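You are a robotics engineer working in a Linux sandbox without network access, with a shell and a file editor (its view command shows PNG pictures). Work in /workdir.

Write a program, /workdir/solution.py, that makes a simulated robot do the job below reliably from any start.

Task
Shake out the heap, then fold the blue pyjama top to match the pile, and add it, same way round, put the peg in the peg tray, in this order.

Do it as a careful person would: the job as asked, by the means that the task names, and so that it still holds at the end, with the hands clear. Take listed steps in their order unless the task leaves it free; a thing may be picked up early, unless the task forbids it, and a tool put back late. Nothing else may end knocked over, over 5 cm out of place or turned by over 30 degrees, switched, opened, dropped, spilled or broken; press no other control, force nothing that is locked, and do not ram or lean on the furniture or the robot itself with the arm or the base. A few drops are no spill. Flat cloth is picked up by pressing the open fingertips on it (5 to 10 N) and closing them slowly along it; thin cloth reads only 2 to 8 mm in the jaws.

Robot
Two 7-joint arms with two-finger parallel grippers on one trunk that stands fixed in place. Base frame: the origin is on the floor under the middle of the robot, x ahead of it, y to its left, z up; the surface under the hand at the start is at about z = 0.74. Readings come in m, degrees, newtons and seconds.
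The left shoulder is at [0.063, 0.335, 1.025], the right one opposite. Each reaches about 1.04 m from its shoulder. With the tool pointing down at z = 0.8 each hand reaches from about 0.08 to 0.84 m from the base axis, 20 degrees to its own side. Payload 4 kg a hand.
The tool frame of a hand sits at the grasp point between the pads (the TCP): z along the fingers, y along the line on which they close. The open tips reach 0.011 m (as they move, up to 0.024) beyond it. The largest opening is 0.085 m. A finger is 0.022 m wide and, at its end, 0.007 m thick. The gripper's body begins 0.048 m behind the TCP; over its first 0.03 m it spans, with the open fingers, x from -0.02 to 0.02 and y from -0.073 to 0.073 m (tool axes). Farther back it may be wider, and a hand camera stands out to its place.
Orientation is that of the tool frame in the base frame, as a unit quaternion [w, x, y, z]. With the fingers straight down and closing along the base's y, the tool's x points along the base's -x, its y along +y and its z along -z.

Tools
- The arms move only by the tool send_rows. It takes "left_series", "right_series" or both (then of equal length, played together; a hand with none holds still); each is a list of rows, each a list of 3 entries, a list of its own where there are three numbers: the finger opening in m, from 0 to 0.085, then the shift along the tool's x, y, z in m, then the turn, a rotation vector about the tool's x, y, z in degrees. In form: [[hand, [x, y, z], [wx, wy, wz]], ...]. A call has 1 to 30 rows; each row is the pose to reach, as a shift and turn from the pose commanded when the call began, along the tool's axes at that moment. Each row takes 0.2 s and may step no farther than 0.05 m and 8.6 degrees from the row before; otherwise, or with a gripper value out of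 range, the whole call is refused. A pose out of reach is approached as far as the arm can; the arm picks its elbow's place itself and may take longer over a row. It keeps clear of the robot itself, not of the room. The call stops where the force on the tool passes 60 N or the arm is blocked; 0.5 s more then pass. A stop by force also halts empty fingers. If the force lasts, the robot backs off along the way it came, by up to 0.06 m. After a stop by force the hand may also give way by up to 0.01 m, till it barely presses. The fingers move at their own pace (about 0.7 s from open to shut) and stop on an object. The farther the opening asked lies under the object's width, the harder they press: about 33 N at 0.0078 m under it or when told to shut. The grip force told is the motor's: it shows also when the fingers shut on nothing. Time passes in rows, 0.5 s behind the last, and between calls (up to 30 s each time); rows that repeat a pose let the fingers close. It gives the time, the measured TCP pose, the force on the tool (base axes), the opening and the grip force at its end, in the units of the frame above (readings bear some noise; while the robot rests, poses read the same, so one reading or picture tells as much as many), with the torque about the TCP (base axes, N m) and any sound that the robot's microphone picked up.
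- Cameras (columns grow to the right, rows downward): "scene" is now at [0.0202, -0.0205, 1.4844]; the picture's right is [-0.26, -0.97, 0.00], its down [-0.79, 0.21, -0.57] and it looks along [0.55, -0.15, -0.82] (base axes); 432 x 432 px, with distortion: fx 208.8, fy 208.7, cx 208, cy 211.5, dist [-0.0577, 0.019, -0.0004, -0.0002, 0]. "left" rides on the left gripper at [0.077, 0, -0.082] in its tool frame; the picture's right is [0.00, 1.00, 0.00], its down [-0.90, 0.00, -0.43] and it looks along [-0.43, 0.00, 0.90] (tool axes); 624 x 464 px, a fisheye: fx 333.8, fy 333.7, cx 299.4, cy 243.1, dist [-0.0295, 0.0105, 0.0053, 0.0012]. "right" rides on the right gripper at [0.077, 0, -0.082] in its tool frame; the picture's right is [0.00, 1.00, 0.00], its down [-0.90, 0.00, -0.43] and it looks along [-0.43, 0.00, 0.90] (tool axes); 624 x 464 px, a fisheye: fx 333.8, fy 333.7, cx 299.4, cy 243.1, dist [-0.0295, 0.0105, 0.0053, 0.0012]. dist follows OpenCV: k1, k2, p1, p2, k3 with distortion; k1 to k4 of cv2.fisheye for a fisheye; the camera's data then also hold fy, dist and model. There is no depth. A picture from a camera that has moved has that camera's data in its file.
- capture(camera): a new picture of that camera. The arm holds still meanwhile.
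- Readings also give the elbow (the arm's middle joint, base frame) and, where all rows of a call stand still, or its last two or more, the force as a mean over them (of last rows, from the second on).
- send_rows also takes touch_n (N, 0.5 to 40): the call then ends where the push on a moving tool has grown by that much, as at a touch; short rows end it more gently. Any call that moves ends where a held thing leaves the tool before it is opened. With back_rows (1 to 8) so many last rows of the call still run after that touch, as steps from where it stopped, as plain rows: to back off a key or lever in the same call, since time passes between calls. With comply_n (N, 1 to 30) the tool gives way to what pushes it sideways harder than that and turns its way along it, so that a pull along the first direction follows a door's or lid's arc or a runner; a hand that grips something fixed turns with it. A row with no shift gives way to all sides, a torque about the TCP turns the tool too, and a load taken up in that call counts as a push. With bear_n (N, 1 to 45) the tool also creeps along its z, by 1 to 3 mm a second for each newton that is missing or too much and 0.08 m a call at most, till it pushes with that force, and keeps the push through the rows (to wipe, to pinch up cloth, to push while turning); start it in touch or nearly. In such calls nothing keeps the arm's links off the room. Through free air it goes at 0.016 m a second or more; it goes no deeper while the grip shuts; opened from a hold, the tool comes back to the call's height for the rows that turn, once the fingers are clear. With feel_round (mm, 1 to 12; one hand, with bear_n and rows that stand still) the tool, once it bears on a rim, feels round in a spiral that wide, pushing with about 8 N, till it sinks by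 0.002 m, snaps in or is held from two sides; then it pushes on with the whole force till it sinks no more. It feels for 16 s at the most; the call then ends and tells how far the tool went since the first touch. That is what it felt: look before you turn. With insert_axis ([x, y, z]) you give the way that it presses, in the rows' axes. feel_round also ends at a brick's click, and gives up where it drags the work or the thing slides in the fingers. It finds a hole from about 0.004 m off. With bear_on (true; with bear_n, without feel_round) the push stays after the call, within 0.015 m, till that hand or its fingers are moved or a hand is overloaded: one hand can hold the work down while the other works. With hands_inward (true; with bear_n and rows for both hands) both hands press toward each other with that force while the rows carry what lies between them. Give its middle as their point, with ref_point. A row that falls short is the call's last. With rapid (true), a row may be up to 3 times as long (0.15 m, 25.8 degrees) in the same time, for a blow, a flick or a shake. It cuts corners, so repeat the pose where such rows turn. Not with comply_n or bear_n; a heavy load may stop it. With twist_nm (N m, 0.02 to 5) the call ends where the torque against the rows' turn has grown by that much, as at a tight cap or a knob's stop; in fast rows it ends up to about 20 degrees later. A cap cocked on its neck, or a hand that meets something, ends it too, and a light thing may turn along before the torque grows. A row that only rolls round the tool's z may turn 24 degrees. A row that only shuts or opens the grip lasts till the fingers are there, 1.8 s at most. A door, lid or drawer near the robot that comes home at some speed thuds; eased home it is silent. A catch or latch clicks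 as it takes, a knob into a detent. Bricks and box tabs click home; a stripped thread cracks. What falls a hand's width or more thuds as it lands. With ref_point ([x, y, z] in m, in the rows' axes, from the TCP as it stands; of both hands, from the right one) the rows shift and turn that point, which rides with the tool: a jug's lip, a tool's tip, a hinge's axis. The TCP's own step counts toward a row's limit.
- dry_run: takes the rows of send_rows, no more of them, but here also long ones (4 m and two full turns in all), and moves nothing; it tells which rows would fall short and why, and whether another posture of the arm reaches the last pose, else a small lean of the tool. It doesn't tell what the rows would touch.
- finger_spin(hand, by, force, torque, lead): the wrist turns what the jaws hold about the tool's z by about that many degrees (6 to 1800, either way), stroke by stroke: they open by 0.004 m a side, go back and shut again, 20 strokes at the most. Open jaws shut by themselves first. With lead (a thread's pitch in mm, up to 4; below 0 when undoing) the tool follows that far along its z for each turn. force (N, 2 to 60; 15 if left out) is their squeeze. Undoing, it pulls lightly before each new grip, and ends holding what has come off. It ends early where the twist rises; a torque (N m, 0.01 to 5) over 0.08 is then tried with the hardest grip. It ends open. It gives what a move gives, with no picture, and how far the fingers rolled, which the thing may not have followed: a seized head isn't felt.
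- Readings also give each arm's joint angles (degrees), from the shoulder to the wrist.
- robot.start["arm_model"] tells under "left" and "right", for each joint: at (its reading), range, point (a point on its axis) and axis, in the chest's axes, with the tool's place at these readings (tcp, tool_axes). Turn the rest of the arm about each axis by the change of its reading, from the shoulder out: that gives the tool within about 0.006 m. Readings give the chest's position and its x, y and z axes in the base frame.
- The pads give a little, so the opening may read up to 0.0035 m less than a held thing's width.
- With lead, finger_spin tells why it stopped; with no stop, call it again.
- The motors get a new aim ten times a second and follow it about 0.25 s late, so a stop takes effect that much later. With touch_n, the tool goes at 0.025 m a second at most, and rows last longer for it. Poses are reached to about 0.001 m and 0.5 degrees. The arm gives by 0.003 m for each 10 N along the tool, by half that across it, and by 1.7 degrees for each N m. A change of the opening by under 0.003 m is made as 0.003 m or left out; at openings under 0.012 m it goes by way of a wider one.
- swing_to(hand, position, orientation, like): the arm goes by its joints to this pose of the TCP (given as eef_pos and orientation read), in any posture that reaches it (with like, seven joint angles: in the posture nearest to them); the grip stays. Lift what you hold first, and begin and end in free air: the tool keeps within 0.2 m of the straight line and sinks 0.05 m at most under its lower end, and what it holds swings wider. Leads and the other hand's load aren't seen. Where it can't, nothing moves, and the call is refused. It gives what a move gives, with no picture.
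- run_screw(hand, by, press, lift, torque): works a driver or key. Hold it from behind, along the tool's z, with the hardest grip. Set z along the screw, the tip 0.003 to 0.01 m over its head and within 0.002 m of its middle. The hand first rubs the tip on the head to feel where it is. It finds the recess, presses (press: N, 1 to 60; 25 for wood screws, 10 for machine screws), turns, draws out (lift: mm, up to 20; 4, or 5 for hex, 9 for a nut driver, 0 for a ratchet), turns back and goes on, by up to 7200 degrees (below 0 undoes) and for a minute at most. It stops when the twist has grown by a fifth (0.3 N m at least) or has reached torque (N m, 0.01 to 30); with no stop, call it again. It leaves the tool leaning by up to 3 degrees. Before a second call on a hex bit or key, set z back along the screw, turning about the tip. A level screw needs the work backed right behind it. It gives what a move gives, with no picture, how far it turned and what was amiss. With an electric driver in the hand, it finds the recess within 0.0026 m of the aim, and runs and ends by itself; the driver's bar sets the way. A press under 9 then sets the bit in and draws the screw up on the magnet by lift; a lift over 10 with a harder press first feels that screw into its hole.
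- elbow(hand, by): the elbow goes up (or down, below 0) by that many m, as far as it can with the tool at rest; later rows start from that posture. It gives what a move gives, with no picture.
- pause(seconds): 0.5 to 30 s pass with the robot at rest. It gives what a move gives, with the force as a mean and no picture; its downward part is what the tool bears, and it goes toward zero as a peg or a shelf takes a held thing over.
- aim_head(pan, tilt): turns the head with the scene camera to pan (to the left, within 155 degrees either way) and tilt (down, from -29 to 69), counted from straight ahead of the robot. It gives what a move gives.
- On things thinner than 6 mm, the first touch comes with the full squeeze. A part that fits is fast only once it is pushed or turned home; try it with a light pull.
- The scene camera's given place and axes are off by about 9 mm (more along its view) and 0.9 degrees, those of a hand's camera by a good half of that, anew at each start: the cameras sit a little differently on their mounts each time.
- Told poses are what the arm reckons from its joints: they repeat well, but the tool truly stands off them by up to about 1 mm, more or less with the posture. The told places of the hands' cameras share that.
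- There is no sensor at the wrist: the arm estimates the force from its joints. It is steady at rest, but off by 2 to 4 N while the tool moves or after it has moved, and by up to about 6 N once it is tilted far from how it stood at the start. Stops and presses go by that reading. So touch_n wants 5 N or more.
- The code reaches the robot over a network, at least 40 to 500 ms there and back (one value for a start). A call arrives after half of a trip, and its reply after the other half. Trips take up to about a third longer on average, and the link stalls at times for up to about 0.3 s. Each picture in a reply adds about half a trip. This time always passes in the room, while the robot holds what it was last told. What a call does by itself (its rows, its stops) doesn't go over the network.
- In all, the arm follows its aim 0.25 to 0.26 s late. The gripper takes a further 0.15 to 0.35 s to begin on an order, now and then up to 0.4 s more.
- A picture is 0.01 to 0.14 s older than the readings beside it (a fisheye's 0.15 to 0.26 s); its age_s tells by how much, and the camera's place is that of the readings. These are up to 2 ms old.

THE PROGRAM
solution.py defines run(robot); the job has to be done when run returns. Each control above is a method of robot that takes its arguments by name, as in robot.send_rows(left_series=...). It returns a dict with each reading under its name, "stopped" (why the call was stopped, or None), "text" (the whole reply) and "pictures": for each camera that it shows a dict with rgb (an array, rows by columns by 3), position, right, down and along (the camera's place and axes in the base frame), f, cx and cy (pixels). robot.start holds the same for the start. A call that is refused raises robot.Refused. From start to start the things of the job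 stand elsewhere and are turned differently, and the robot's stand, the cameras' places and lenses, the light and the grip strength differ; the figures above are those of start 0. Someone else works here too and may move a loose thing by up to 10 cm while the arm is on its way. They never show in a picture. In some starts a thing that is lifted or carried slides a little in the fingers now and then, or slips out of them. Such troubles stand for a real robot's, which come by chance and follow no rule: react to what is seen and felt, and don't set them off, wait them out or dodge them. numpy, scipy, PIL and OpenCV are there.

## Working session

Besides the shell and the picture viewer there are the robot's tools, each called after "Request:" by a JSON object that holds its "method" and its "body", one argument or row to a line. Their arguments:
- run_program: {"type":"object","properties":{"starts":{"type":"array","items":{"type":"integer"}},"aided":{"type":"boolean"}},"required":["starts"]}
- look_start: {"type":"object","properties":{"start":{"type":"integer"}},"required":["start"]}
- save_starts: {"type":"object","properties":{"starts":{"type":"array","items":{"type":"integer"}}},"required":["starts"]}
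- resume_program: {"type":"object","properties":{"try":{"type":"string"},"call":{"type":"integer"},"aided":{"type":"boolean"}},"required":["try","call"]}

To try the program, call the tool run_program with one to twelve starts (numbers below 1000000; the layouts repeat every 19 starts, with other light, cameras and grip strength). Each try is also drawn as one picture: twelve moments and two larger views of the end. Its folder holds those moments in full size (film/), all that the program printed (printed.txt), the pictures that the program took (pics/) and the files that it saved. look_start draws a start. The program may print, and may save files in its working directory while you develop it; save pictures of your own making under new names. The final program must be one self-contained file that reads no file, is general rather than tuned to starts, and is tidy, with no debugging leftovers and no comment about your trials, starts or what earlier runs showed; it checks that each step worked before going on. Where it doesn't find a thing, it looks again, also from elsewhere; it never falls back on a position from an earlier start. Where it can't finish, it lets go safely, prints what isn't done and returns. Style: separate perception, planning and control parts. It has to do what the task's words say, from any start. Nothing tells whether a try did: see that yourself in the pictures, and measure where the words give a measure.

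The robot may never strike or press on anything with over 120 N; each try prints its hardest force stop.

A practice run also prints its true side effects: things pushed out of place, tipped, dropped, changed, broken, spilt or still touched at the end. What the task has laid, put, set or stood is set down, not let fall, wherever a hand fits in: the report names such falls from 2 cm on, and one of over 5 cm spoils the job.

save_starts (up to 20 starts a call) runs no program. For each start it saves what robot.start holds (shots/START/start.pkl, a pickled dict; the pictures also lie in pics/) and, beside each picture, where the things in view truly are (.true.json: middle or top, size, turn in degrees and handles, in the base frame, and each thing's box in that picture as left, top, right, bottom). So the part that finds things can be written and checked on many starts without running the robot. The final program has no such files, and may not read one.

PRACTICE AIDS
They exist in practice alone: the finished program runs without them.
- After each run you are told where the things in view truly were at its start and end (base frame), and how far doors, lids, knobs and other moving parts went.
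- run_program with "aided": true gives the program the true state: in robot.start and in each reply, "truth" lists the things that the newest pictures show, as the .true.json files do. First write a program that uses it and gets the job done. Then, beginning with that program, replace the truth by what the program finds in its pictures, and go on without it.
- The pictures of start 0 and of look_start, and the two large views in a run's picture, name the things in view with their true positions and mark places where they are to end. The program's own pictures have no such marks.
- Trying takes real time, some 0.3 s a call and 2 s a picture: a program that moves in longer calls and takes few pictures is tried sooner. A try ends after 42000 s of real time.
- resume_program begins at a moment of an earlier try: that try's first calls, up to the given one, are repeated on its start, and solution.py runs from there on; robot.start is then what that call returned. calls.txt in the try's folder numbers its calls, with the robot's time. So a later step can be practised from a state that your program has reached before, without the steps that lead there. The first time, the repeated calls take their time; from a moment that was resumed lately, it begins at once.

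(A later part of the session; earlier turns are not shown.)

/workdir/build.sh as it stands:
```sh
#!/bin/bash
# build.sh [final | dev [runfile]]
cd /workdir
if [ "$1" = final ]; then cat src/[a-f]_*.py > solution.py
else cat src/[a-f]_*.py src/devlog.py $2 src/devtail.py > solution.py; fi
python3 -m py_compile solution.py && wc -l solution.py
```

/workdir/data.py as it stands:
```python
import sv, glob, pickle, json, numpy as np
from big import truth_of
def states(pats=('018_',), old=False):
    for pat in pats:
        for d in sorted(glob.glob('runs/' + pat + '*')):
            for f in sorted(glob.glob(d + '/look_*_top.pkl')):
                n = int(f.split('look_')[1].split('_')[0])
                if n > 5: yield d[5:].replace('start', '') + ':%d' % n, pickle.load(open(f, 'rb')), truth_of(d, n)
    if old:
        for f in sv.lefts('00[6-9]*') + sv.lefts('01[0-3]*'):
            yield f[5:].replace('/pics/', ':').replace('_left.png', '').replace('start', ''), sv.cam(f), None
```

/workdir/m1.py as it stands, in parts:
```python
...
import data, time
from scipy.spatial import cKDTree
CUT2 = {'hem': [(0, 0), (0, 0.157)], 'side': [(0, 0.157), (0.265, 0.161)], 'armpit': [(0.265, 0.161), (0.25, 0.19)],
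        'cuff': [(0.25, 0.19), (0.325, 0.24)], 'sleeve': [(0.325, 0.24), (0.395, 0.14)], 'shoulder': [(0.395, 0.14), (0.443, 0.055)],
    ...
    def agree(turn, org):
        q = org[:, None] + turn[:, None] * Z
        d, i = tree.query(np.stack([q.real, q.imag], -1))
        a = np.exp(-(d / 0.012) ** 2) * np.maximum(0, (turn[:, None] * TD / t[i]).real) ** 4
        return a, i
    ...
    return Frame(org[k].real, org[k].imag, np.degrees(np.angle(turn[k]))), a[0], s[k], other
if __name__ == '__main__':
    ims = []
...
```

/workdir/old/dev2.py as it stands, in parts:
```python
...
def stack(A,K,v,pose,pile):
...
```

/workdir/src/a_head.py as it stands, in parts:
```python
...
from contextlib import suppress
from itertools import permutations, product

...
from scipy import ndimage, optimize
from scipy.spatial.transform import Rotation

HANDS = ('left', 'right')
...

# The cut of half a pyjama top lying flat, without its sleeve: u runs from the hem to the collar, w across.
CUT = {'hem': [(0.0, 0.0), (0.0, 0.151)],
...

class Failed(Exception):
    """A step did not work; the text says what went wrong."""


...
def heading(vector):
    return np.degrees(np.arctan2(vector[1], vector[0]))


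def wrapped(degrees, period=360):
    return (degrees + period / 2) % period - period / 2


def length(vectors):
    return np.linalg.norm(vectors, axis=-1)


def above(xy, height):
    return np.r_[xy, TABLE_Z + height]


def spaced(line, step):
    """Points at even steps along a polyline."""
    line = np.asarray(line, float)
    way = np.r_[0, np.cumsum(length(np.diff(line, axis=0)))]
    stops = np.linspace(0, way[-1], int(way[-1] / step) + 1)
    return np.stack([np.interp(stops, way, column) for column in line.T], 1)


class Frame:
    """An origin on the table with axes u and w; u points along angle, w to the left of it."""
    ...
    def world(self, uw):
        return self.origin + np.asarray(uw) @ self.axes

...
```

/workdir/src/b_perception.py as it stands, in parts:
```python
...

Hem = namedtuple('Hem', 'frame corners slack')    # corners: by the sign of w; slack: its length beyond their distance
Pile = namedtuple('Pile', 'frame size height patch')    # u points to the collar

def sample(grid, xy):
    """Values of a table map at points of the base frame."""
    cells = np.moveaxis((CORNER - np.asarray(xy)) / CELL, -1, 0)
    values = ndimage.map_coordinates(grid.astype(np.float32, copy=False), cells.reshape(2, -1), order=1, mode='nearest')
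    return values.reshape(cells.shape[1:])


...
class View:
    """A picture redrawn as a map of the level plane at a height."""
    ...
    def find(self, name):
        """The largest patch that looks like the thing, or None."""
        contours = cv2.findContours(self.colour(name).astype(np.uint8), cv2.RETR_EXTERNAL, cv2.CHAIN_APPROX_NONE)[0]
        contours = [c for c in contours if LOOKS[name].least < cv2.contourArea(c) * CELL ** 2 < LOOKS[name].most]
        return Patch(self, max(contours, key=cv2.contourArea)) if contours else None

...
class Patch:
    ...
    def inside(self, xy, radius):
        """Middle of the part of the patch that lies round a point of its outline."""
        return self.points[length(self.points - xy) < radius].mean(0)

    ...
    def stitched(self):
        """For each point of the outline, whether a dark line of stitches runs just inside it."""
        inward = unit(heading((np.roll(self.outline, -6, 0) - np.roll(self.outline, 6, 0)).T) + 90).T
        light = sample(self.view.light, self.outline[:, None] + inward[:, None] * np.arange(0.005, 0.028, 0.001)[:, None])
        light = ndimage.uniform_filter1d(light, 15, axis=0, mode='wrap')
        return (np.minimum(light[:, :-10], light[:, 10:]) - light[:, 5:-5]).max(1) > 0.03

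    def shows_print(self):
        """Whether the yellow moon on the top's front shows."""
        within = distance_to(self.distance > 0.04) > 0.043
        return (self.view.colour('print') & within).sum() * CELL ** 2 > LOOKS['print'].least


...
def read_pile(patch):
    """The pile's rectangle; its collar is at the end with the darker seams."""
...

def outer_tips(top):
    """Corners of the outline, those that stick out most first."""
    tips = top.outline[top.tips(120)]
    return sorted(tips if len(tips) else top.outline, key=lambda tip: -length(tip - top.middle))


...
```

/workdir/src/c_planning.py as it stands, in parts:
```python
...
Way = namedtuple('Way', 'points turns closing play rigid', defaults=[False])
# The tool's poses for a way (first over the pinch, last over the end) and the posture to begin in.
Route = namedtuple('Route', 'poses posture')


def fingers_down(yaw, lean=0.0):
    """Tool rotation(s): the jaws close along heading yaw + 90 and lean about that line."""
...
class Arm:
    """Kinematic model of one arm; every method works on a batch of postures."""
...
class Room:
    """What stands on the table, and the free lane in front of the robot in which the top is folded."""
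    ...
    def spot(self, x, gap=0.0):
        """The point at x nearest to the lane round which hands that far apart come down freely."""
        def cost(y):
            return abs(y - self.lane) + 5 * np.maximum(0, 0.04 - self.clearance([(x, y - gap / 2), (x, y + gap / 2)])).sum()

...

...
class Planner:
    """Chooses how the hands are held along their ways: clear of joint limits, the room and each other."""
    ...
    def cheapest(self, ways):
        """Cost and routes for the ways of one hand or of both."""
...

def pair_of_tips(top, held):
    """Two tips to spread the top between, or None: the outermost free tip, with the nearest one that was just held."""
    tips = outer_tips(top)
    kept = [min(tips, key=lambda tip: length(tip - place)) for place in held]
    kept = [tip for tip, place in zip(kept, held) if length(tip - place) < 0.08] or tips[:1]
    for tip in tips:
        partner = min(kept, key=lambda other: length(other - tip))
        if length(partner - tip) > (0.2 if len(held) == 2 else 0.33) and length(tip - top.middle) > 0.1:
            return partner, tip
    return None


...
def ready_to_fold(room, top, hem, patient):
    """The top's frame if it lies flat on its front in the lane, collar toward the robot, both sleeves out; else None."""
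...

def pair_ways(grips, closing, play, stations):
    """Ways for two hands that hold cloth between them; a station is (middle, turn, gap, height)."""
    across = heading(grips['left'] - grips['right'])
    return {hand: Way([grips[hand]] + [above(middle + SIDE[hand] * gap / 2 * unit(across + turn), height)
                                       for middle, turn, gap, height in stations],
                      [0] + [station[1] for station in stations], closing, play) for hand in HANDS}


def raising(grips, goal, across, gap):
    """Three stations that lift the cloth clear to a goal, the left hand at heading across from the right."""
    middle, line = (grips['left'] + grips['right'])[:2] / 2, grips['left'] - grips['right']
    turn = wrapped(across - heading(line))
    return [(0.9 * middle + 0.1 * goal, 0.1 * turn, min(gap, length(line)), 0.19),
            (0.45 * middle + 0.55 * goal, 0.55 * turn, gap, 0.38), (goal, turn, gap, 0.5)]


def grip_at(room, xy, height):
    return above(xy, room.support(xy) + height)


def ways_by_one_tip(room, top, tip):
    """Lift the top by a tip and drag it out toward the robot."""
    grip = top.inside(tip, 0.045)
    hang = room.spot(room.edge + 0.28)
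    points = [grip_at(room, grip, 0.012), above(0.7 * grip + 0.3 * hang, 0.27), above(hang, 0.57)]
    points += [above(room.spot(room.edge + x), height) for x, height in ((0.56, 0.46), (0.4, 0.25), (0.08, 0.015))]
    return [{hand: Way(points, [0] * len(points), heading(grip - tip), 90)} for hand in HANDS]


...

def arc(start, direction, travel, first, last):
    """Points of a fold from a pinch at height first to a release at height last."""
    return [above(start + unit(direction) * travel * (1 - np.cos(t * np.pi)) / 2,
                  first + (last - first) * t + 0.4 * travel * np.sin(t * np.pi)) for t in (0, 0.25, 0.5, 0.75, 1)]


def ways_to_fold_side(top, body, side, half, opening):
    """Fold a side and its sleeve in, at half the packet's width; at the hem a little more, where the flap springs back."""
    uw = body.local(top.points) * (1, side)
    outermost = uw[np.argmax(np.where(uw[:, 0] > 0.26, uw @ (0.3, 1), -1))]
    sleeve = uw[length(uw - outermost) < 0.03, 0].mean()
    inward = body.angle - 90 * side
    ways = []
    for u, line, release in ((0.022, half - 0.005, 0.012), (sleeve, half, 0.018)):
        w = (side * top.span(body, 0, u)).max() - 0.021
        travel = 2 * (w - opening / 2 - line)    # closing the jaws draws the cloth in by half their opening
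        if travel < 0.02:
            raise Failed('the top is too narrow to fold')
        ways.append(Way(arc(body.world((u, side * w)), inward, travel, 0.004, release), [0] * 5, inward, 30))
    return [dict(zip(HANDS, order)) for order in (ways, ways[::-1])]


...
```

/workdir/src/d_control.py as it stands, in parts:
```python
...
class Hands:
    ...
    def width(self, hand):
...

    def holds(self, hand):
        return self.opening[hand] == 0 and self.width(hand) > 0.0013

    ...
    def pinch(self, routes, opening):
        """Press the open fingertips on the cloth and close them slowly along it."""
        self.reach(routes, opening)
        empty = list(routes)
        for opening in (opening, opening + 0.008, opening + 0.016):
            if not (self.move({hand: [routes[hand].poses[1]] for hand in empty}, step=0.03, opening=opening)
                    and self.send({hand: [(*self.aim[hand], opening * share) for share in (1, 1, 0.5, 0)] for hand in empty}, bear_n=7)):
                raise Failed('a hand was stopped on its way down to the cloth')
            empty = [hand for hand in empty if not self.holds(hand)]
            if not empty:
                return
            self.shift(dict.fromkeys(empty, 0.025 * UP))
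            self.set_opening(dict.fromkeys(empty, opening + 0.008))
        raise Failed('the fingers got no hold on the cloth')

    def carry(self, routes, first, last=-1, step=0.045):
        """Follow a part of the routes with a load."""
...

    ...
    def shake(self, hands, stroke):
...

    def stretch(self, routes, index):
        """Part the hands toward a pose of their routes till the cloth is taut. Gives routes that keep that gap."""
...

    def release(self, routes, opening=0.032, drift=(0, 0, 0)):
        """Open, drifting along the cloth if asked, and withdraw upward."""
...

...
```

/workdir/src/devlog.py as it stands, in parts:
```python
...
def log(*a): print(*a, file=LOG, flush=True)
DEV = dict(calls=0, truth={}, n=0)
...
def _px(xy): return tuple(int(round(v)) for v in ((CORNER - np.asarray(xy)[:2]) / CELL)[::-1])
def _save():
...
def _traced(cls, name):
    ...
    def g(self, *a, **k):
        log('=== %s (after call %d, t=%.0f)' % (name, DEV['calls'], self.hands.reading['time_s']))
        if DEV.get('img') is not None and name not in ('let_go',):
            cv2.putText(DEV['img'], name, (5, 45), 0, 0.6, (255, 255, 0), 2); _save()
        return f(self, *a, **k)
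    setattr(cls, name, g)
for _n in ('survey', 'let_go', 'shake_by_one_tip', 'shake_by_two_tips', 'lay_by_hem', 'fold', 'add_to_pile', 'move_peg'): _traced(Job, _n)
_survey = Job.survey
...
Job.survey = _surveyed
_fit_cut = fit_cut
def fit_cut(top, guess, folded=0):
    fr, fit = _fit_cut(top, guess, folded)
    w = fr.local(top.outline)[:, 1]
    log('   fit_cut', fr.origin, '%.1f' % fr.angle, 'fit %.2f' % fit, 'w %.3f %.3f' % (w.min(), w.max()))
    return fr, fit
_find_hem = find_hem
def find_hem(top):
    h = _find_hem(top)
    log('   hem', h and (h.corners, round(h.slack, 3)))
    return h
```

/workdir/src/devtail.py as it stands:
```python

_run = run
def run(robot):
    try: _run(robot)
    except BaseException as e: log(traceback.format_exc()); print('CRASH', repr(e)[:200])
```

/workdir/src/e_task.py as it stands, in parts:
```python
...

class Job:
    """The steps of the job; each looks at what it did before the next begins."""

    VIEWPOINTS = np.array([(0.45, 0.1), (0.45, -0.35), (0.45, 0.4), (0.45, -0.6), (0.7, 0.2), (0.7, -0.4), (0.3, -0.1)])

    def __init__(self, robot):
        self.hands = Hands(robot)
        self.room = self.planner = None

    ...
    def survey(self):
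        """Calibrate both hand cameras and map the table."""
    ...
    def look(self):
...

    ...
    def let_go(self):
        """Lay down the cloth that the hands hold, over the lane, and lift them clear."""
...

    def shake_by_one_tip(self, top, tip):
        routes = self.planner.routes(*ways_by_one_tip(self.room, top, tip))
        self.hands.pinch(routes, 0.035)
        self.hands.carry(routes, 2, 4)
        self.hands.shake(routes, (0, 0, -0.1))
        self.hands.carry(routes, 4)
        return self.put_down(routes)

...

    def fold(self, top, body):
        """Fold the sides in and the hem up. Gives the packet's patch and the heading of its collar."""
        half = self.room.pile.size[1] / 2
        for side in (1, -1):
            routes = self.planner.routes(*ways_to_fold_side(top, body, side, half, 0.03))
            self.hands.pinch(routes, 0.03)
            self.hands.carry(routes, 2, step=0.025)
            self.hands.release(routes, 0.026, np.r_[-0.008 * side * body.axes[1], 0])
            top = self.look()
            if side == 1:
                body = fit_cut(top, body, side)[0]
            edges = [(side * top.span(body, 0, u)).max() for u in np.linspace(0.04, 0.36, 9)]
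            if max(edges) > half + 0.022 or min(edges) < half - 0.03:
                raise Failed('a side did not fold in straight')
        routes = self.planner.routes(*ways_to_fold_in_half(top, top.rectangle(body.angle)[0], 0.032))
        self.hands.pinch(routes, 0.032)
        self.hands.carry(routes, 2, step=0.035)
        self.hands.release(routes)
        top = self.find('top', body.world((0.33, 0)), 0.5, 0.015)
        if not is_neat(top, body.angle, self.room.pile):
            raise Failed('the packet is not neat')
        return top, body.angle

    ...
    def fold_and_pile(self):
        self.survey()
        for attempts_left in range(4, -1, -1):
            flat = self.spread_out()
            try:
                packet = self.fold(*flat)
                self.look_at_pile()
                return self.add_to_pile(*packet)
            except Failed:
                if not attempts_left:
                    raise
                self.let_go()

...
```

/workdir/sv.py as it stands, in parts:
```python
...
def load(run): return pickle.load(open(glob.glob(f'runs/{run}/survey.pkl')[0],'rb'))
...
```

View /workdir/view/a.png

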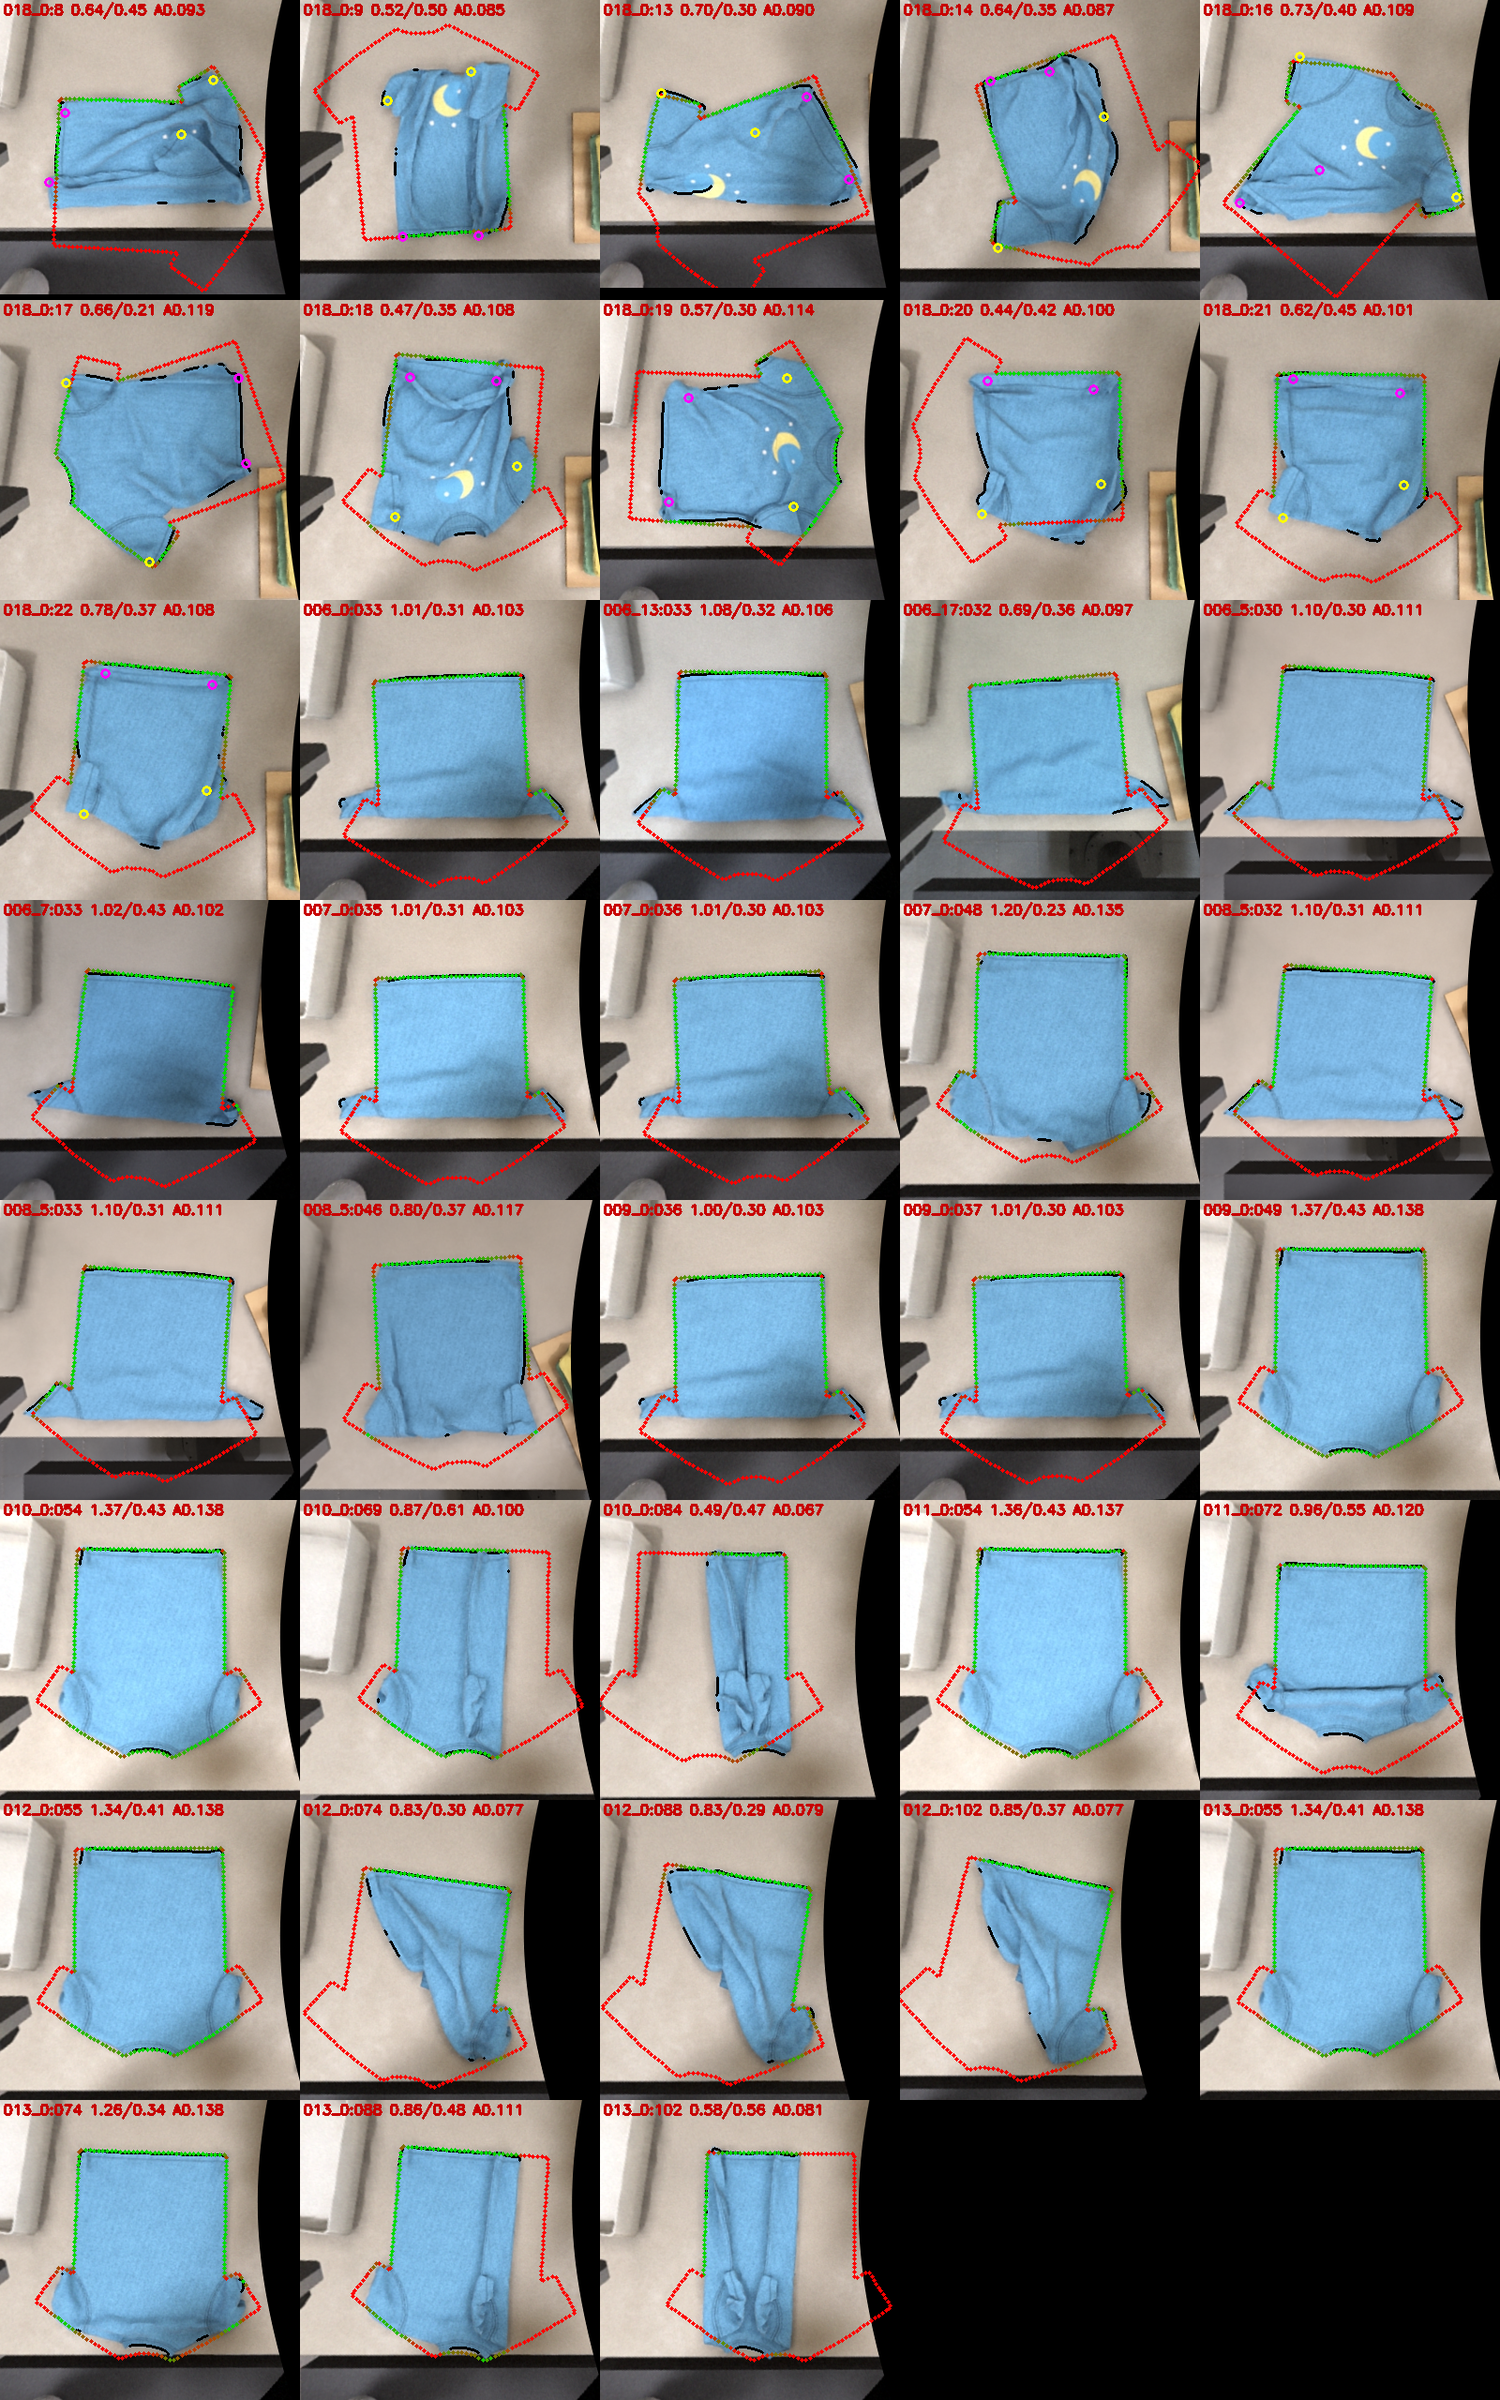

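```bash
cd /workdir && cp -r src old/src_018 && python3 - <<'EOF'
import re
def sub(f, a, b):
    s = open(f).read(); assert s.count(a) == 1, (f, a[:50], s.count(a)); open(f, 'w').write(s.replace(a, b))
def between(f, a, z, b):
    s = open(f).read(); i = s.index(a); j = s.index(z, i); open(f, 'w').write(s[:i] + b + s[j:])
A, B, C, D, E = ['src/' + n + '.py' for n in ('a_head', 'b_perception', 'c_planning', 'd_control', 'e_task')]
between(A, '# The cut of half', '\n\nclass Failed', '''# The cut of half a pyjama top lying flat: u runs from the hem to the collar, w across.
CORNERS = {'hem': (0.0, 0.155), 'cuff': (0.325, 0.24), 'shoulder': (0.395, 0.138)}
CUT = {'hem': [(0.0, 0.0), CORNERS['hem']],
       'side': [CORNERS['hem'], (0.1, 0.159), (0.26, 0.161)],
       'armpit': [(0.265, 0.161), (0.25, 0.19)],
       'cuff': [(0.25, 0.19), CORNERS['cuff']],
       'sleeve': [CORNERS['cuff'], CORNERS['shoulder']],
       'shoulder': [CORNERS['shoulder'], (0.443, 0.055)],
       'collar': [(0.443, 0.055), (0.432, 0.028), (0.43, 0.0)]}
''')
sub(A, 'from itertools import permutations, product', 'from itertools import product')
sub(A, 'from scipy.spatial.transform', 'from scipy.spatial import cKDTree\nfrom scipy.spatial.transform')
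sub(B, "Hem = namedtuple('Hem', 'frame corners slack')    # corners: by the sign of w; slack: its length beyond their distance\n", '')
between(B, 'def find_hem', 'def outer_tips', '''class Lie:
    """How the top lies: its cut is put over it where most of their outlines, and the stitches along them, agree."""

    def __init__(self, top):
        self.top = top
        cut, along, seams = [], [], []
        for (name, line), side in product(CUT.items(), (1, -1)):
            points = spaced(line, 0.009) @ (1, 1j * side)    # points and turns of the plane as complex numbers
            cut += list((points[1:] + points[:-1]) / 2)
            along += list(-side * np.diff(points) / abs(np.diff(points)))
            seams += [name in ('hem', 'cuff', 'collar')] * (len(points) - 1)
        cut, along, seams = np.array(cut), np.array(along), np.array(seams)
        outline = top.outline @ (1, 1j)
        ahead = np.exp(1j * np.angle(np.roll(outline, -5) - np.roll(outline, 5)))
        turns = ahead[::7, None] / along[::2]
        origins, turns = (outline[::7, None] - turns * cut[::2]).reshape(-1, 1), turns.reshape(-1, 1)

        gaps, near = self.nearest(outline, origins + turns * cut)
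        agreement = np.exp(-(gaps / 0.012) ** 2) * np.maximum(0, (turns * along / ahead[near]).real) ** 4
        agreement *= np.where(top.stitched()[near], np.where(seams, 2, 0.3), np.where(seams, 0.5, 1))
        local = (outline[::7] - origins) / turns
        gaps, near = self.nearest(cut, local)
        beyond = np.clip(gaps / 0.04 - 0.4, 0, 1) * (((local - cut[near]) / along[near]).imag < 0)
        best = np.argmax(agreement.sum(1) - 1.5 * beyond.sum(1))
        self.frame = Frame(origins[best, 0].real, origins[best, 0].imag, np.degrees(np.angle(turns[best, 0])))

    @staticmethod
    def nearest(points, queries):
        return cKDTree(np.c_[points.real, points.imag]).query(np.stack([queries.real, queries.imag], -1))

    def corner(self, name, side):
        """The outline's point nearest to where a corner of the cut belongs, and how far from there it is."""
        gaps = length(self.top.outline - self.frame.world(np.multiply(CORNERS[name], (1, side))))
        return self.top.outline[gaps.argmin()], gaps.min()

    def shows(self, name, side, within):
        """The share of an edge of the cut that lies on the outline."""
        return (np.abs(sample(self.top.distance, self.frame.world(spaced(CUT[name], 0.01) * (1, side)))) < within).mean()


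def fit_body(top, guess, folded=0):
    """Fit the cut closely, but for the sleeves and a side that is folded in. Gives its frame and how well its worst part fits."""
    lines = CUT['hem'], CUT['side'], CUT['shoulder'] + CUT['collar']
    parts = [spaced(line, 0.01) * (1, side) for line in lines for side in (1, -1)]
    parts = [part[part[:, 1] * folded < 0.07] for part in parts]
    points = np.vstack(parts)
    pose = optimize.least_squares(lambda pose: sample(top.distance, Frame(*pose).world(points)), [*guess.origin, guess.angle],
                                  jac='3-point', diff_step=1e-3, loss='soft_l1', f_scale=0.005, x_scale=[1, 1, 300]).x
    frame = Frame(*pose)
    return frame, min((np.abs(sample(top.distance, frame.world(part))) < 0.012).mean() for part in parts if len(part))


''')
between(C, 'def pair_of_tips', 'def pair_ways', '''def ready_to_fold(room, lie, least_fit):
    """The top's frame if it lies flat on its front in the lane, collar toward the robot; else None."""
    body, fit = fit_body(lie.top, lie.frame)
    placed = abs(wrapped(body.angle - 180)) < 20 and length(body.origin - (room.hem_x, room.lane)) < 0.09
    return body if placed and fit > least_fit and not lie.top.shows_print() else None


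def open_edges(lie):
    """The holds by an edge of the top whose both ends lie open, the most promising first.

    An edge that hung free lies flat, so each of them opens the next: a side, the shoulders, the hem.
    """
    if lie.top.area < 0.07:
        return []
    sides = (1, -1) if lie.top.shows_print() else (-1, 1)    # of the left and the right hand, to lay the top on its front
    (hems, hem_gaps), (shoulders, shoulder_gaps), (cuffs, cuff_gaps) = (
        zip(*(lie.corner(name, side) for side in sides)) for name in ('hem', 'shoulder', 'cuff'))
    hem_open = (max(hem_gaps) < 0.035 and length(hems[0] - hems[1]) > 0.278
                and min(lie.shows('hem', side, 0.02) for side in sides) > 0.6)
    by_hem = [Hold('hem', hems)] if hem_open else []
    by_shoulders = [Hold('shoulders', shoulders)] if max(shoulder_gaps) < 0.075 and length(shoulders[0] - shoulders[1]) > 0.2 else []
    by_side = [Hold('side', (hems[i], cuffs[i])) for i in np.argsort(np.add(hem_gaps, cuff_gaps))
               if hem_gaps[i] < 0.04 and cuff_gaps[i] < 0.07 and lie.shows('side', sides[i], 0.02) > 0.6]
    if hem_open and abs(turn_to_face(hems)) > 125:
        return by_side + [Hold('hem', hems[::-1])] + by_shoulders
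    return by_hem + (by_shoulders + by_side if max(shoulder_gaps) < 0.03 else by_side + by_shoulders)


def turn_to_face(points):
    """The turn that brings the first of two points to the left of the second."""
    return wrapped(90 - heading(points[0] - points[1]))


def possible_holds(lie, done):
    """The holds to shake the top out by, best first; done lists the kinds that were used before."""
    top = lie.top
    repeated = done[-1:] if done[-1:] != ['hem'] or done[-2:] == ['hem'] * 2 else []
    holds = [hold for hold in open_edges(lie) if hold.kind not in repeated] if 'tip' in done[-8:] else []
    ends = top.outline[top.outline[:, 0].argmin()], max(outer_tips(top), key=lambda tip: tip[0])
    if done[-1:] == ['tip']:
        return holds + [Hold('ends', ends)] * bool(length(ends[0] - ends[1]) > 0.36) + [Hold('tip', ends[1:]), Hold('tip', ends[:1])]
    return holds + [Hold('tip', [tip]) for tip in outer_tips(top)]


''')
sub(C, "Route = namedtuple('Route', 'poses posture')\n", "Route = namedtuple('Route', 'poses posture')\n# What the top is taken by, and the points of its outline there; for the hem and the shoulders, the left hand's first.\nHold = namedtuple('Hold', 'kind points')\n")
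between(C, 'def ways_by_one_tip', 'def arc(', '''def ways_by_one_tip(room, top, hold):
    """Lift the top by a tip and drag it out toward the robot."""
    grip = top.inside(hold.points[0], 0.045)
    hang = room.spot(room.edge + 0.28)
    points = [grip_at(room, grip, 0.012), above(0.7 * grip + 0.3 * hang, 0.27), above(hang, 0.57)]
    points += [above(room.spot(room.edge + x), height) for x, height in ((0.56, 0.46), (0.4, 0.25), (0.08, 0.015))]
    return [{hand: Way(points, [0] * len(points), heading(grip - hold.points[0]), 90)} for hand in HANDS]


def ways_by_two_points(room, top, hold):
    """Lift the top by two points, stretch it and lay it out toward the robot."""
    orders = [order for order in (hold.points, hold.points[::-1]) if abs(turn_to_face(order)) < 125]
    alternatives = []
    for order in orders[:1 if hold.kind == 'shoulders' else 2]:
        grips = {hand: grip_at(room, top.inside(point, 0.045), 0.008) for hand, point in zip(HANDS, order)}
        line = grips['left'] - grips['right']
        widest = 0.48 if hold.kind == 'ends' else min(length(line) + 0.07, 0.48)
        aside = (0, 0.05 * (1 if order is hold.points else -1) * (hold.kind == 'side'))    # the collar lies beyond the cuff
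        stations = raising(grips, room.spot(room.edge + 0.3), min(length(line), 0.4) - 0.015)
        hang, turn = stations[-1][:2]
        stations += [(hang, turn, widest, 0.5), (room.spot(room.edge + 0.55) + aside, turn, widest, 0.39),
                     (room.spot(room.edge + 0.37) + aside, turn, widest, 0.23), (room.spot(room.edge + 0.1, widest) + aside, turn, widest, 0.013)]
        alternatives.append(pair_ways(grips, heading(line) + 90, 90, stations))
    return alternatives


def ways_by_hem(room, top, hold):
    """Lift the top by its hem and lay it down away from the robot."""
    grips = {hand: grip_at(room, top.inside(point, 0.05), 0.005) for hand, point in zip(HANDS, hold.points)}
    line = grips['left'] - grips['right']
    gap = max(length(line), 0.255) + 0.004
    stations = raising(grips, np.array([room.hem_x - 0.42, room.lane]), gap)
    stations += [(np.array([room.hem_x - back, room.lane]), stations[-1][1], gap, height)
                 for back, height in ((0.45, 0.44), (0.27, 0.31), (0.0, 0.012))]
    return [pair_ways(grips, heading(line) + 90, 60, stations)]


def plan_shake(planner, lie, done):
    """The best hold that the arms can reach, with their routes."""
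    for hold in possible_holds(lie, done):
        ways = {'tip': ways_by_one_tip, 'hem': ways_by_hem}.get(hold.kind, ways_by_two_points)
        with suppress(Failed):
            return hold.kind, planner.routes(*ways(planner.room, lie.top, hold))
    raise Failed('the arms cannot reach the top')


''')
between(C, 'def raising', '    return [(0.9', '''def raising(grips, goal, gap):
    """Three stations that lift the cloth clear to a goal, where the hands are side by side."""
    middle, line = (grips['left'] + grips['right'])[:2] / 2, grips['left'] - grips['right']
    turn = turn_to_face([grips[hand] for hand in HANDS])
''')
between(E, '    def shake_by_one_tip', '    def fold(', '''    def shake_out(self, kind, routes):
        """Lift the top, shake it and lay it down again."""
        hands = self.hands
        hands.pinch(routes, 0.03 if kind == 'hem' else 0.033)
        hanging = 4 if kind == 'tip' else 5
        hands.carry(routes, 2, hanging)
        if kind not in ('tip', 'hem'):
            routes = hands.stretch(routes, hanging)
            hanging += 1
        hands.shake(routes, (0.05, 0, -0.03) if kind == 'hem' else (0, 0, -0.1))
        hands.carry(routes, hanging)
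        hands.release(routes)

    def spread_out(self, done):
        """Shake the top out till it lies flat on its front, collar toward the robot. Gives its patch and frame."""
        for attempt in range(SHAKES):
            try:
                lie = Lie(self.look())
                body = done and ready_to_fold(self.room, lie, 0.6 if attempt < 12 else 0.35)
                if body:
                    return lie.top, body
                kind, routes = plan_shake(self.planner, lie, done)
                done.append(kind)
                self.shake_out(kind, routes)
            except Failed:
                self.let_go()
        raise Failed('the top never lay flat')

''')
sub(E, 'class Job:', 'SHAKES = 30\n\n\nclass Job:')
sub(E, 'fit_cut(top, body, side)', 'fit_body(top, body, side)')
sub(E, "        self.survey()\n", "        self.survey()\n        shakes = []\n")
sub(E, "self.spread_out()", "self.spread_out(shakes)")
sub(C, "    sleeve = uw[length(uw - outermost) < 0.03, 0].mean()\n", "    sleeve = uw[length(uw - outermost) < 0.03, 0].mean().clip(0.29, 0.35)\n")
V = 'src/devlog.py'
sub(V, "'shake_by_one_tip', 'shake_by_two_tips', 'lay_by_hem'", "'shake_out'")
sub(V, "log('=== %s (after call %d, t=%.0f)' % (name, DEV['calls'], self.hands.reading['time_s']))", "label = a[0] if name == 'shake_out' else name\n        log('=== %s (after call %d, t=%.0f)' % (label, DEV['calls'], self.hands.reading['time_s']))")
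sub(V, "cv2.putText(DEV['img'], name, (5, 45)", "cv2.putText(DEV['img'], label, (5, 45)")
s = open(V).read(); s = s[:s.index('_fit_cut = fit_cut')] + '''_fit_body = fit_body
def fit_body(top, guess, folded=0):
    fr, fit = _fit_body(top, guess, folded)
    log('   fit', fr.origin, '%.1f' % fr.angle, 'fit %.2f' % fit)
    return fr, fit
_linit = Lie.__init__
def _lie(self, top):
    _linit(self, top)
    if top.area > 0.07 and DEV.get('img') is not None:
        for line, side in product(CUT.values(), (1, -1)):
            for p in self.frame.world(spaced(line, 0.012) * (1, side)): cv2.circle(DEV['img'], _px(p), 1, (90, 0, 90), -1)
        _save()
Lie.__init__ = _lie
SHAKES = 10
'''
open(V, 'w').write(s)
EOF
cat > t6.py <<'EOF'
from sv import *
import data
def room_of(run):
    r = pickle.load(open(glob.glob('runs/' + run + '*/room.pkl')[0], 'rb'))
    room = Room.__new__(Room); room.edge, room.others, room.lane, room.hem_x = r['edge'], r['others'], r['lane'], r['hem_x']
    room.pile = read_pile(View(r['pilecam'], r['pileh']).find('pile'))
    return Planner({h: Arm(r['start'], h) for h in HANDS}, room)
if __name__ == '__main__':
  pl = room_of('018_')
  for name, c, T in data.states(sys.argv[1:], old='old' in sys.argv):
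    top = View(c, 0.004).find('top')
    if not top or top.area < 0.07: continue
    lie = Lie(top); out = []
    for h in open_edges(lie):
        ways = {'hem': ways_by_hem}.get(h.kind, ways_by_two_points)(pl.room, top, h)
        out.append('%s t%.0f %s' % (h.kind, turn_to_face(h.points), ['%.1f' % pl.cheapest(w)[0] for w in ways]))
    print(name, 'up' if top.shows_print() else 'down', 'fit %.2f' % fit_body(top, lie.frame)[1], [[int(1000 * lie.corner(n, s)[1]) for s in (1, -1)] for n in CORNERS], *out)
EOF
python3 t6.py 018_ old
```

```text
018_0:8 down fit 0.00 [[9, 80], [16, 189], [11, 87]] side t-11 ['0.1']
018_0:9 up fit 0.00 [[73, 21], [147, 62], [85, 41]] side t-87 ['0.1', '0.1']
018_0:13 up fit 0.00 [[49, 19], [222, 0], [168, 1]] side t177 ['0.1']
018_0:14 up fit 0.00 [[80, 9], [185, 8], [145, 32]] side t86 ['0.1', '0.2']
018_0:16 up fit 0.00 [[26, 176], [8, 9], [0, 7]] shoulders t41 ['0.1'] side t-67 ['0.2', '0.3']
018_0:17 down fit 0.00 [[77, 53], [12, 41], [2, 2]] shoulders t71 ['0.1']
018_0:18 up fit 0.00 [[61, 9], [102, 67], [64, 21]] side t100 ['0.3', '0.4'] shoulders t179 ['0.0']
018_0:19 up fit 0.00 [[73, 66], [43, 73], [0, 0]] shoulders t93 ['0.0']
018_0:20 down fit 0.00 [[28, 8], [104, 81], [87, 76]] hem t91 ['0.8']
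018_0:21 down fit 0.00 [[13, 4], [97, 78], [85, 90]] hem t2 ['0.3']
018_0:22 down fit 0.00 [[4, 17], [87, 77], [63, 70]] hem t4 ['0.3'] shoulders t10 ['0.0']
006_0:033 down fit 0.00 [[7, 8], [9, 37], [89, 100]] hem t-3 ['0.5'] side t72 ['0.1', '0.2'] side t104 ['0.4', '0.3']
006_13:033 down fit 0.00 [[5, 7], [14, 23], [89, 83]] hem t-0 ['0.3'] side t76 ['0.1', '0.2'] side t107 ['0.3', '0.2']
006_17:032 down fit 0.00 [[10, 1], [38, 74], [102, 120]] hem t-3 ['2.4'] side t68 ['0.1', '0.2']
006_5:030 down fit 0.00 [[1, 11], [29, 5], [87, 68]] hem t3 ['1.8'] side t110 ['2.3', '1.5'] side t79 ['0.1', '0.2']
006_7:033 down fit 0.00 [[3, 9], [60, 31], [95, 90]] hem t5 ['0.3'] side t110 ['0.3', '0.1'] side t89 ['0.0', '0.0']
007_0:035 down fit 0.00 [[6, 10], [9, 33], [90, 98]] hem t-3 ['0.5'] side t73 ['0.1', '0.2'] side t104 ['0.4', '0.3']
007_0:036 down fit 0.00 [[9, 10], [10, 35], [88, 99]] hem t-3 ['0.4'] side t73 ['0.1', '0.2'] side t104 ['0.4', '0.3']
007_0:048 down fit 0.19 [[1, 11], [29, 38], [11, 12]] hem t0 ['0.8'] shoulders t1 ['0.1'] side t81 ['0.1', '0.2'] side t101 ['0.5', '0.4']
008_5:032 down fit 0.00 [[1, 6], [32, 0], [91, 72]] hem t3 ['1.8'] side t110 ['2.3', '1.5'] side t80 ['0.1', '0.2']
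008_5:033 down fit 0.00 [[0, 9], [31, 4], [88, 69]] hem t3 ['1.8'] side t110 ['2.3', '1.5'] side t80 ['0.1', '0.2']
008_5:046 down fit 0.00 [[12, 14], [76, 50], [20, 31]] hem t-2 ['2.0'] side t95 ['2.2', '1.8'] shoulders t-1 ['0.1']
009_0:036 down fit 0.00 [[9, 9], [10, 39], [87, 102]] hem t-3 ['0.5'] side t72 ['0.1', '0.2'] side t104 ['0.4', '0.3']
009_0:037 down fit 0.00 [[1, 10], [18, 28], [95, 96]] hem t-2 ['0.4'] side t75 ['0.1', '0.2'] side t105 ['0.4', '0.3']
009_0:049 down fit 1.00 [[5, 9], [51, 47], [2, 5]] hem t1 ['0.8'] shoulders t1 ['0.0'] side t83 ['0.2', '0.2'] side t98 ['0.6', '0.7']
010_0:054 down fit 1.00 [[6, 8], [50, 48], [1, 3]] hem t1 ['0.8'] shoulders t1 ['0.0'] side t98 ['0.6', '0.7'] side t84 ['0.2', '0.2']
010_0:069 down fit 0.00 [[89, 7], [168, 46], [64, 2]] side t102 ['0.4', '0.4'] shoulders t5 ['0.0']
011_0:054 down fit 1.00 [[7, 8], [50, 48], [1, 3]] hem t1 ['0.8'] shoulders t1 ['0.0'] side t98 ['0.6', '0.7'] side t83 ['0.2', '0.2']
011_0:072 down fit 0.00 [[2, 4], [45, 60], [57, 68]] hem t1 ['0.7'] side t81 ['0.1', '0.2'] side t100 ['0.2', '0.3'] shoulders t3 ['0.0']
012_0:055 down fit 1.00 [[6, 8], [50, 48], [2, 3]] hem t1 ['0.8'] shoulders t1 ['0.0'] side t98 ['0.6', '0.7'] side t84 ['0.2', '0.2']
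012_0:074 down fit 0.00 [[2, 13], [40, 236], [24, 211]] hem t7 ['0.3'] side t90 ['0.1', '0.1']
012_0:088 down fit 0.00 [[1, 21], [27, 233], [17, 214]] hem t8 ['0.3'] side t90 ['0.1', '0.1']
012_0:102 down fit 0.00 [[1, 19], [32, 240], [14, 208]] hem t12 ['0.3'] side t93 ['0.1', '0.1']
013_0:055 down fit 1.00 [[6, 8], [50, 48], [1, 3]] hem t1 ['0.8'] shoulders t1 ['0.0'] side t98 ['0.6', '0.7'] side t84 ['0.2', '0.2']
013_0:074 down fit 0.19 [[1, 4], [33, 38], [12, 10]] hem t2 ['0.7'] shoulders t2 ['0.1'] side t83 ['0.1', '0.2'] side t101 ['0.4', '0.5']
013_0:088 down fit 0.00 [[57, 3], [147, 33], [44, 2]] side t103 ['0.3', '0.5'] shoulders t5 ['0.1']
013_0:102 down fit 0.00 [[0, 119], [77, 214], [23, 117]]
```

```bash
cd /workdir && python3 mock.py 0 5 2>&1 | tail -12; ./build.sh dev; grep -n -A4 '#162 ' runs/018_start0/log.txt | cut -c1-330
```

```text
0 stage 8 calls 149 12s edge 0.190 lane 0.03 pile [ 0.373 -0.324] 2.0 0.00 0.19 0.32 0.12 0.28 0.07 0.20 0.00
5 stage 8 calls 149 13s edge 0.240 lane 0.21 pile [ 0.46  -0.167] 24.0 0.00 0.23 0.54 0.14 2.49 0.32 0.36 0.15
1268 solution.py
233:#162 rows4 bear_n 79s t=549.6 | L p[0.436,0.46,1.146] f[0.2,1.1,-0.6] w0.0847 q[-41,9,-13,81,-12,87,120] | R p[0.262,0.153,0.766] f[-0.4,-0.8,6.4] w0.0021 q[67,48,-1,90,1,42,-25]
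234-#163 rows15 72s t=554.1 | L p[0.437,0.46,1.146] f[0.1,1.5,-0.3] w0.0847 q[-41,9,-13,81,-12,87,120] | R p[0.464,0.023,1.334] f[0.1,2.4,-0.8] w0.0018 q[41,14,1,46,-1,88,2]
235-#164 rows8 rapid 27s t=557.8 | L p[0.437,0.46,1.146] f[-0.3,1.7,-0.1] w0.0847 q[-41,9,-13,81,-12,87,120] | R p[0.464,0.024,1.334] f[0.4,2.6,-2.2] w0.0018 q[43,14,3,46,-2,88,3]
236-#165 rows22 50s t=563.9 | L p[0.437,0.46,1.146] f[-1.4,0.6,-0.3] w0.0847 q[-41,9,-13,81,-12,87,120] | R p[0.274,0.03,0.779] f[-1.0,0.8,-1.6] w0.0010 q[61,38,3,112,-3,31,-14]
237-FAILED: the right hand lost its hold
```

```bash
cd /workdir && cat > ed.py <<'EOF'
def sub(f, a, b):
    s = open(f).read(); assert s.count(a) == 1, (f, a[:50], s.count(a)); open(f, 'w').write(s.replace(a, b))
def between(f, a, z, b):
    s = open(f).read(); i = s.index(a); j = s.index(z, i); open(f, 'w').write(s[:i] + b + s[j:])
A, B, C, D, E, V = ['src/' + n + '.py' for n in ('a_head', 'b_perception', 'c_planning', 'd_control', 'e_task', 'devlog')]
EOF
python3 - <<'EOF'
from ed import *
sub(D, "self.width(hand) > 0.0013", "self.width(hand) > 0.0008")
sub(D, "empty = [hand for hand in empty if not self.holds(hand)]", "empty = [hand for hand in empty if self.width(hand) < 0.0013]")
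sub(V, "SHAKES = 10", "SHAKES = 9")
sub(E, "        for attempts_left in range(4, -1, -1):", "        for attempts_left in range(FOLDS - 1, -1, -1):")
sub(E, "SHAKES = 30\n", "SHAKES, FOLDS = 30, 5    # how often these are tried at most\n")
open(V, 'a').write("FOLDS = 1\n")
EOF
./build.sh dev
```

```text
1269 solution.py
```

Request:
{"method": "run_program", "body": {
  "starts": [1,4,5],
  "aided": true
}}

```text
start 1: the program ran to its end; ended at 653 s after 200 calls; force stops 0; side effects: none; picture: runs/019_start1/film.png
truly, at the start (base frame, m): blue pyjama top middle [0.453, 0.069, 0.772], its own corners (two of the hem, then the upper outer ends) [[0.374, 0.065, 0.741], [0.446, 0.073, 0.741], [0.502, -0.029, 0.741], [0.398, 0.146, 0.741]], the middle of its top edge [0.537, 0.046, 0.745], 20% lying open; peg middle [0.357, -0.557, 0.748], turned -153.0 degrees; peg tray top [0.716, -0.579, 0.744], turned -104.0 degrees; folded yellow pyjama top middle [0.362, -0.292, 0.779], turned -92.0 degrees; folded green pyjama top middle [0.36, -0.291, 0.758], turned -95.0 degrees; peg tray middle [0.716, -0.579, 0.755], turned -104.0 degrees; linen board middle [0.359, -0.289, 0.744], turned -93.0 degrees
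truly, at the end (base frame, m): blue pyjama top middle [0.348, -0.289, 0.805], its own corners (two of the hem, then the upper outer ends) [[0.44, -0.213, 0.815], [0.449, -0.346, 0.8], [0.335, -0.332, 0.8], [0.384, -0.207, 0.823]], the middle of its top edge [0.457, -0.302, 0.795], 26% lying open; peg middle [0.696, -0.576, 0.752], turned 167.0 degrees; peg tray top [0.716, -0.579, 0.744], turned -104.0 degrees; folded yellow pyjama top middle [0.362, -0.292, 0.779], turned -92.0 degrees; washing tub middle [0.577, 0.418, 0.782], turned -174.0 degrees; folded green pyjama top middle [0.36, -0.291, 0.758], turned -95.0 degrees; linen board middle [0.359, -0.289, 0.744], turned -93.0 degrees

start 4: the program ran to its end; ended at 547 s after 158 calls; force stops 0; side effects: none; picture: runs/019_start4/film.png
truly, at the start (base frame, m): blue pyjama top middle [0.453, 0.019, 0.772], its own corners (two of the hem, then the upper outer ends) [[0.374, 0.015, 0.741], [0.446, 0.023, 0.741], [0.502, -0.079, 0.741], [0.398, 0.096, 0.741]], the middle of its top edge [0.537, -0.003, 0.745], 20% lying open; peg middle [0.343, -0.613, 0.748], turned 98.0 degrees; peg tray top [0.622, -0.575, 0.744], turned -52.0 degrees; folded yellow pyjama top middle [0.37, -0.339, 0.779], turned -94.0 degrees; folded green pyjama top middle [0.368, -0.34, 0.758], turned -97.0 degrees; linen board middle [0.367, -0.336, 0.744], turned -96.0 degrees; peg tray middle [0.622, -0.575, 0.755], turned -52.0 degrees
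truly, at the end (base frame, m): blue pyjama top middle [0.563, 0.007, 0.751], its own corners (two of the hem, then the upper outer ends) [[0.578, 0.106, 0.775], [0.701, 0.122, 0.762], [0.714, -0.155, 0.742], [0.343, 0.045, 0.744]], the middle of its top edge [0.487, -0.152, 0.747], 62% lying open; peg middle [0.343, -0.613, 0.748], turned 98.0 degrees; peg tray top [0.622, -0.575, 0.744], turned -52.0 degrees; folded yellow pyjama top middle [0.37, -0.339, 0.779], turned -94.0 degrees; folded green pyjama top middle [0.368, -0.34, 0.758], turned -97.0 degrees; linen board middle [0.367, -0.336, 0.744], turned -96.0 degrees; washing tub middle [0.608, 0.338, 0.782], turned -162.0 degrees
Not done: shaking out the top, folding it and adding it to the pile; putting the peg in its tray (the top never lay flat).

start 5: the program ran to its end; ended at 575 s after 164 calls; force stops 0; side effects: none; picture: runs/019_start5/film.png
truly, at the start (base frame, m): blue pyjama top middle [0.497, 0.201, 0.772], its own corners (two of the hem, then the upper outer ends) [[0.576, 0.205, 0.741], [0.504, 0.197, 0.741], [0.448, 0.299, 0.741], [0.552, 0.124, 0.741]], the middle of its top edge [0.413, 0.223, 0.745], 20% lying open; peg middle [0.437, -0.392, 0.748], turned -129.0 degrees; peg tray top [0.762, -0.307, 0.744], turned -58.0 degrees; folded yellow pyjama top middle [0.46, -0.167, 0.779], turned -66.0 degrees; folded green pyjama top middle [0.457, -0.166, 0.758], turned -68.0 degrees; linen board middle [0.457, -0.165, 0.744], turned -67.0 degrees
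truly, at the end (base frame, m): blue pyjama top middle [0.5, 0.239, 0.747], its own corners (two of the hem, then the upper outer ends) [[0.315, 0.409, 0.742], [0.606, 0.453, 0.749], [0.658, 0.217, 0.741], [0.332, 0.055, 0.746]], the middle of its top edge [0.568, 0.097, 0.742], 79% lying open; peg middle [0.437, -0.392, 0.748], turned -129.0 degrees; peg tray top [0.762, -0.307, 0.744], turned -58.0 degrees
Not done: shaking out the top, folding it and adding it to the pile; putting the peg in its tray (the top never lay flat).
```

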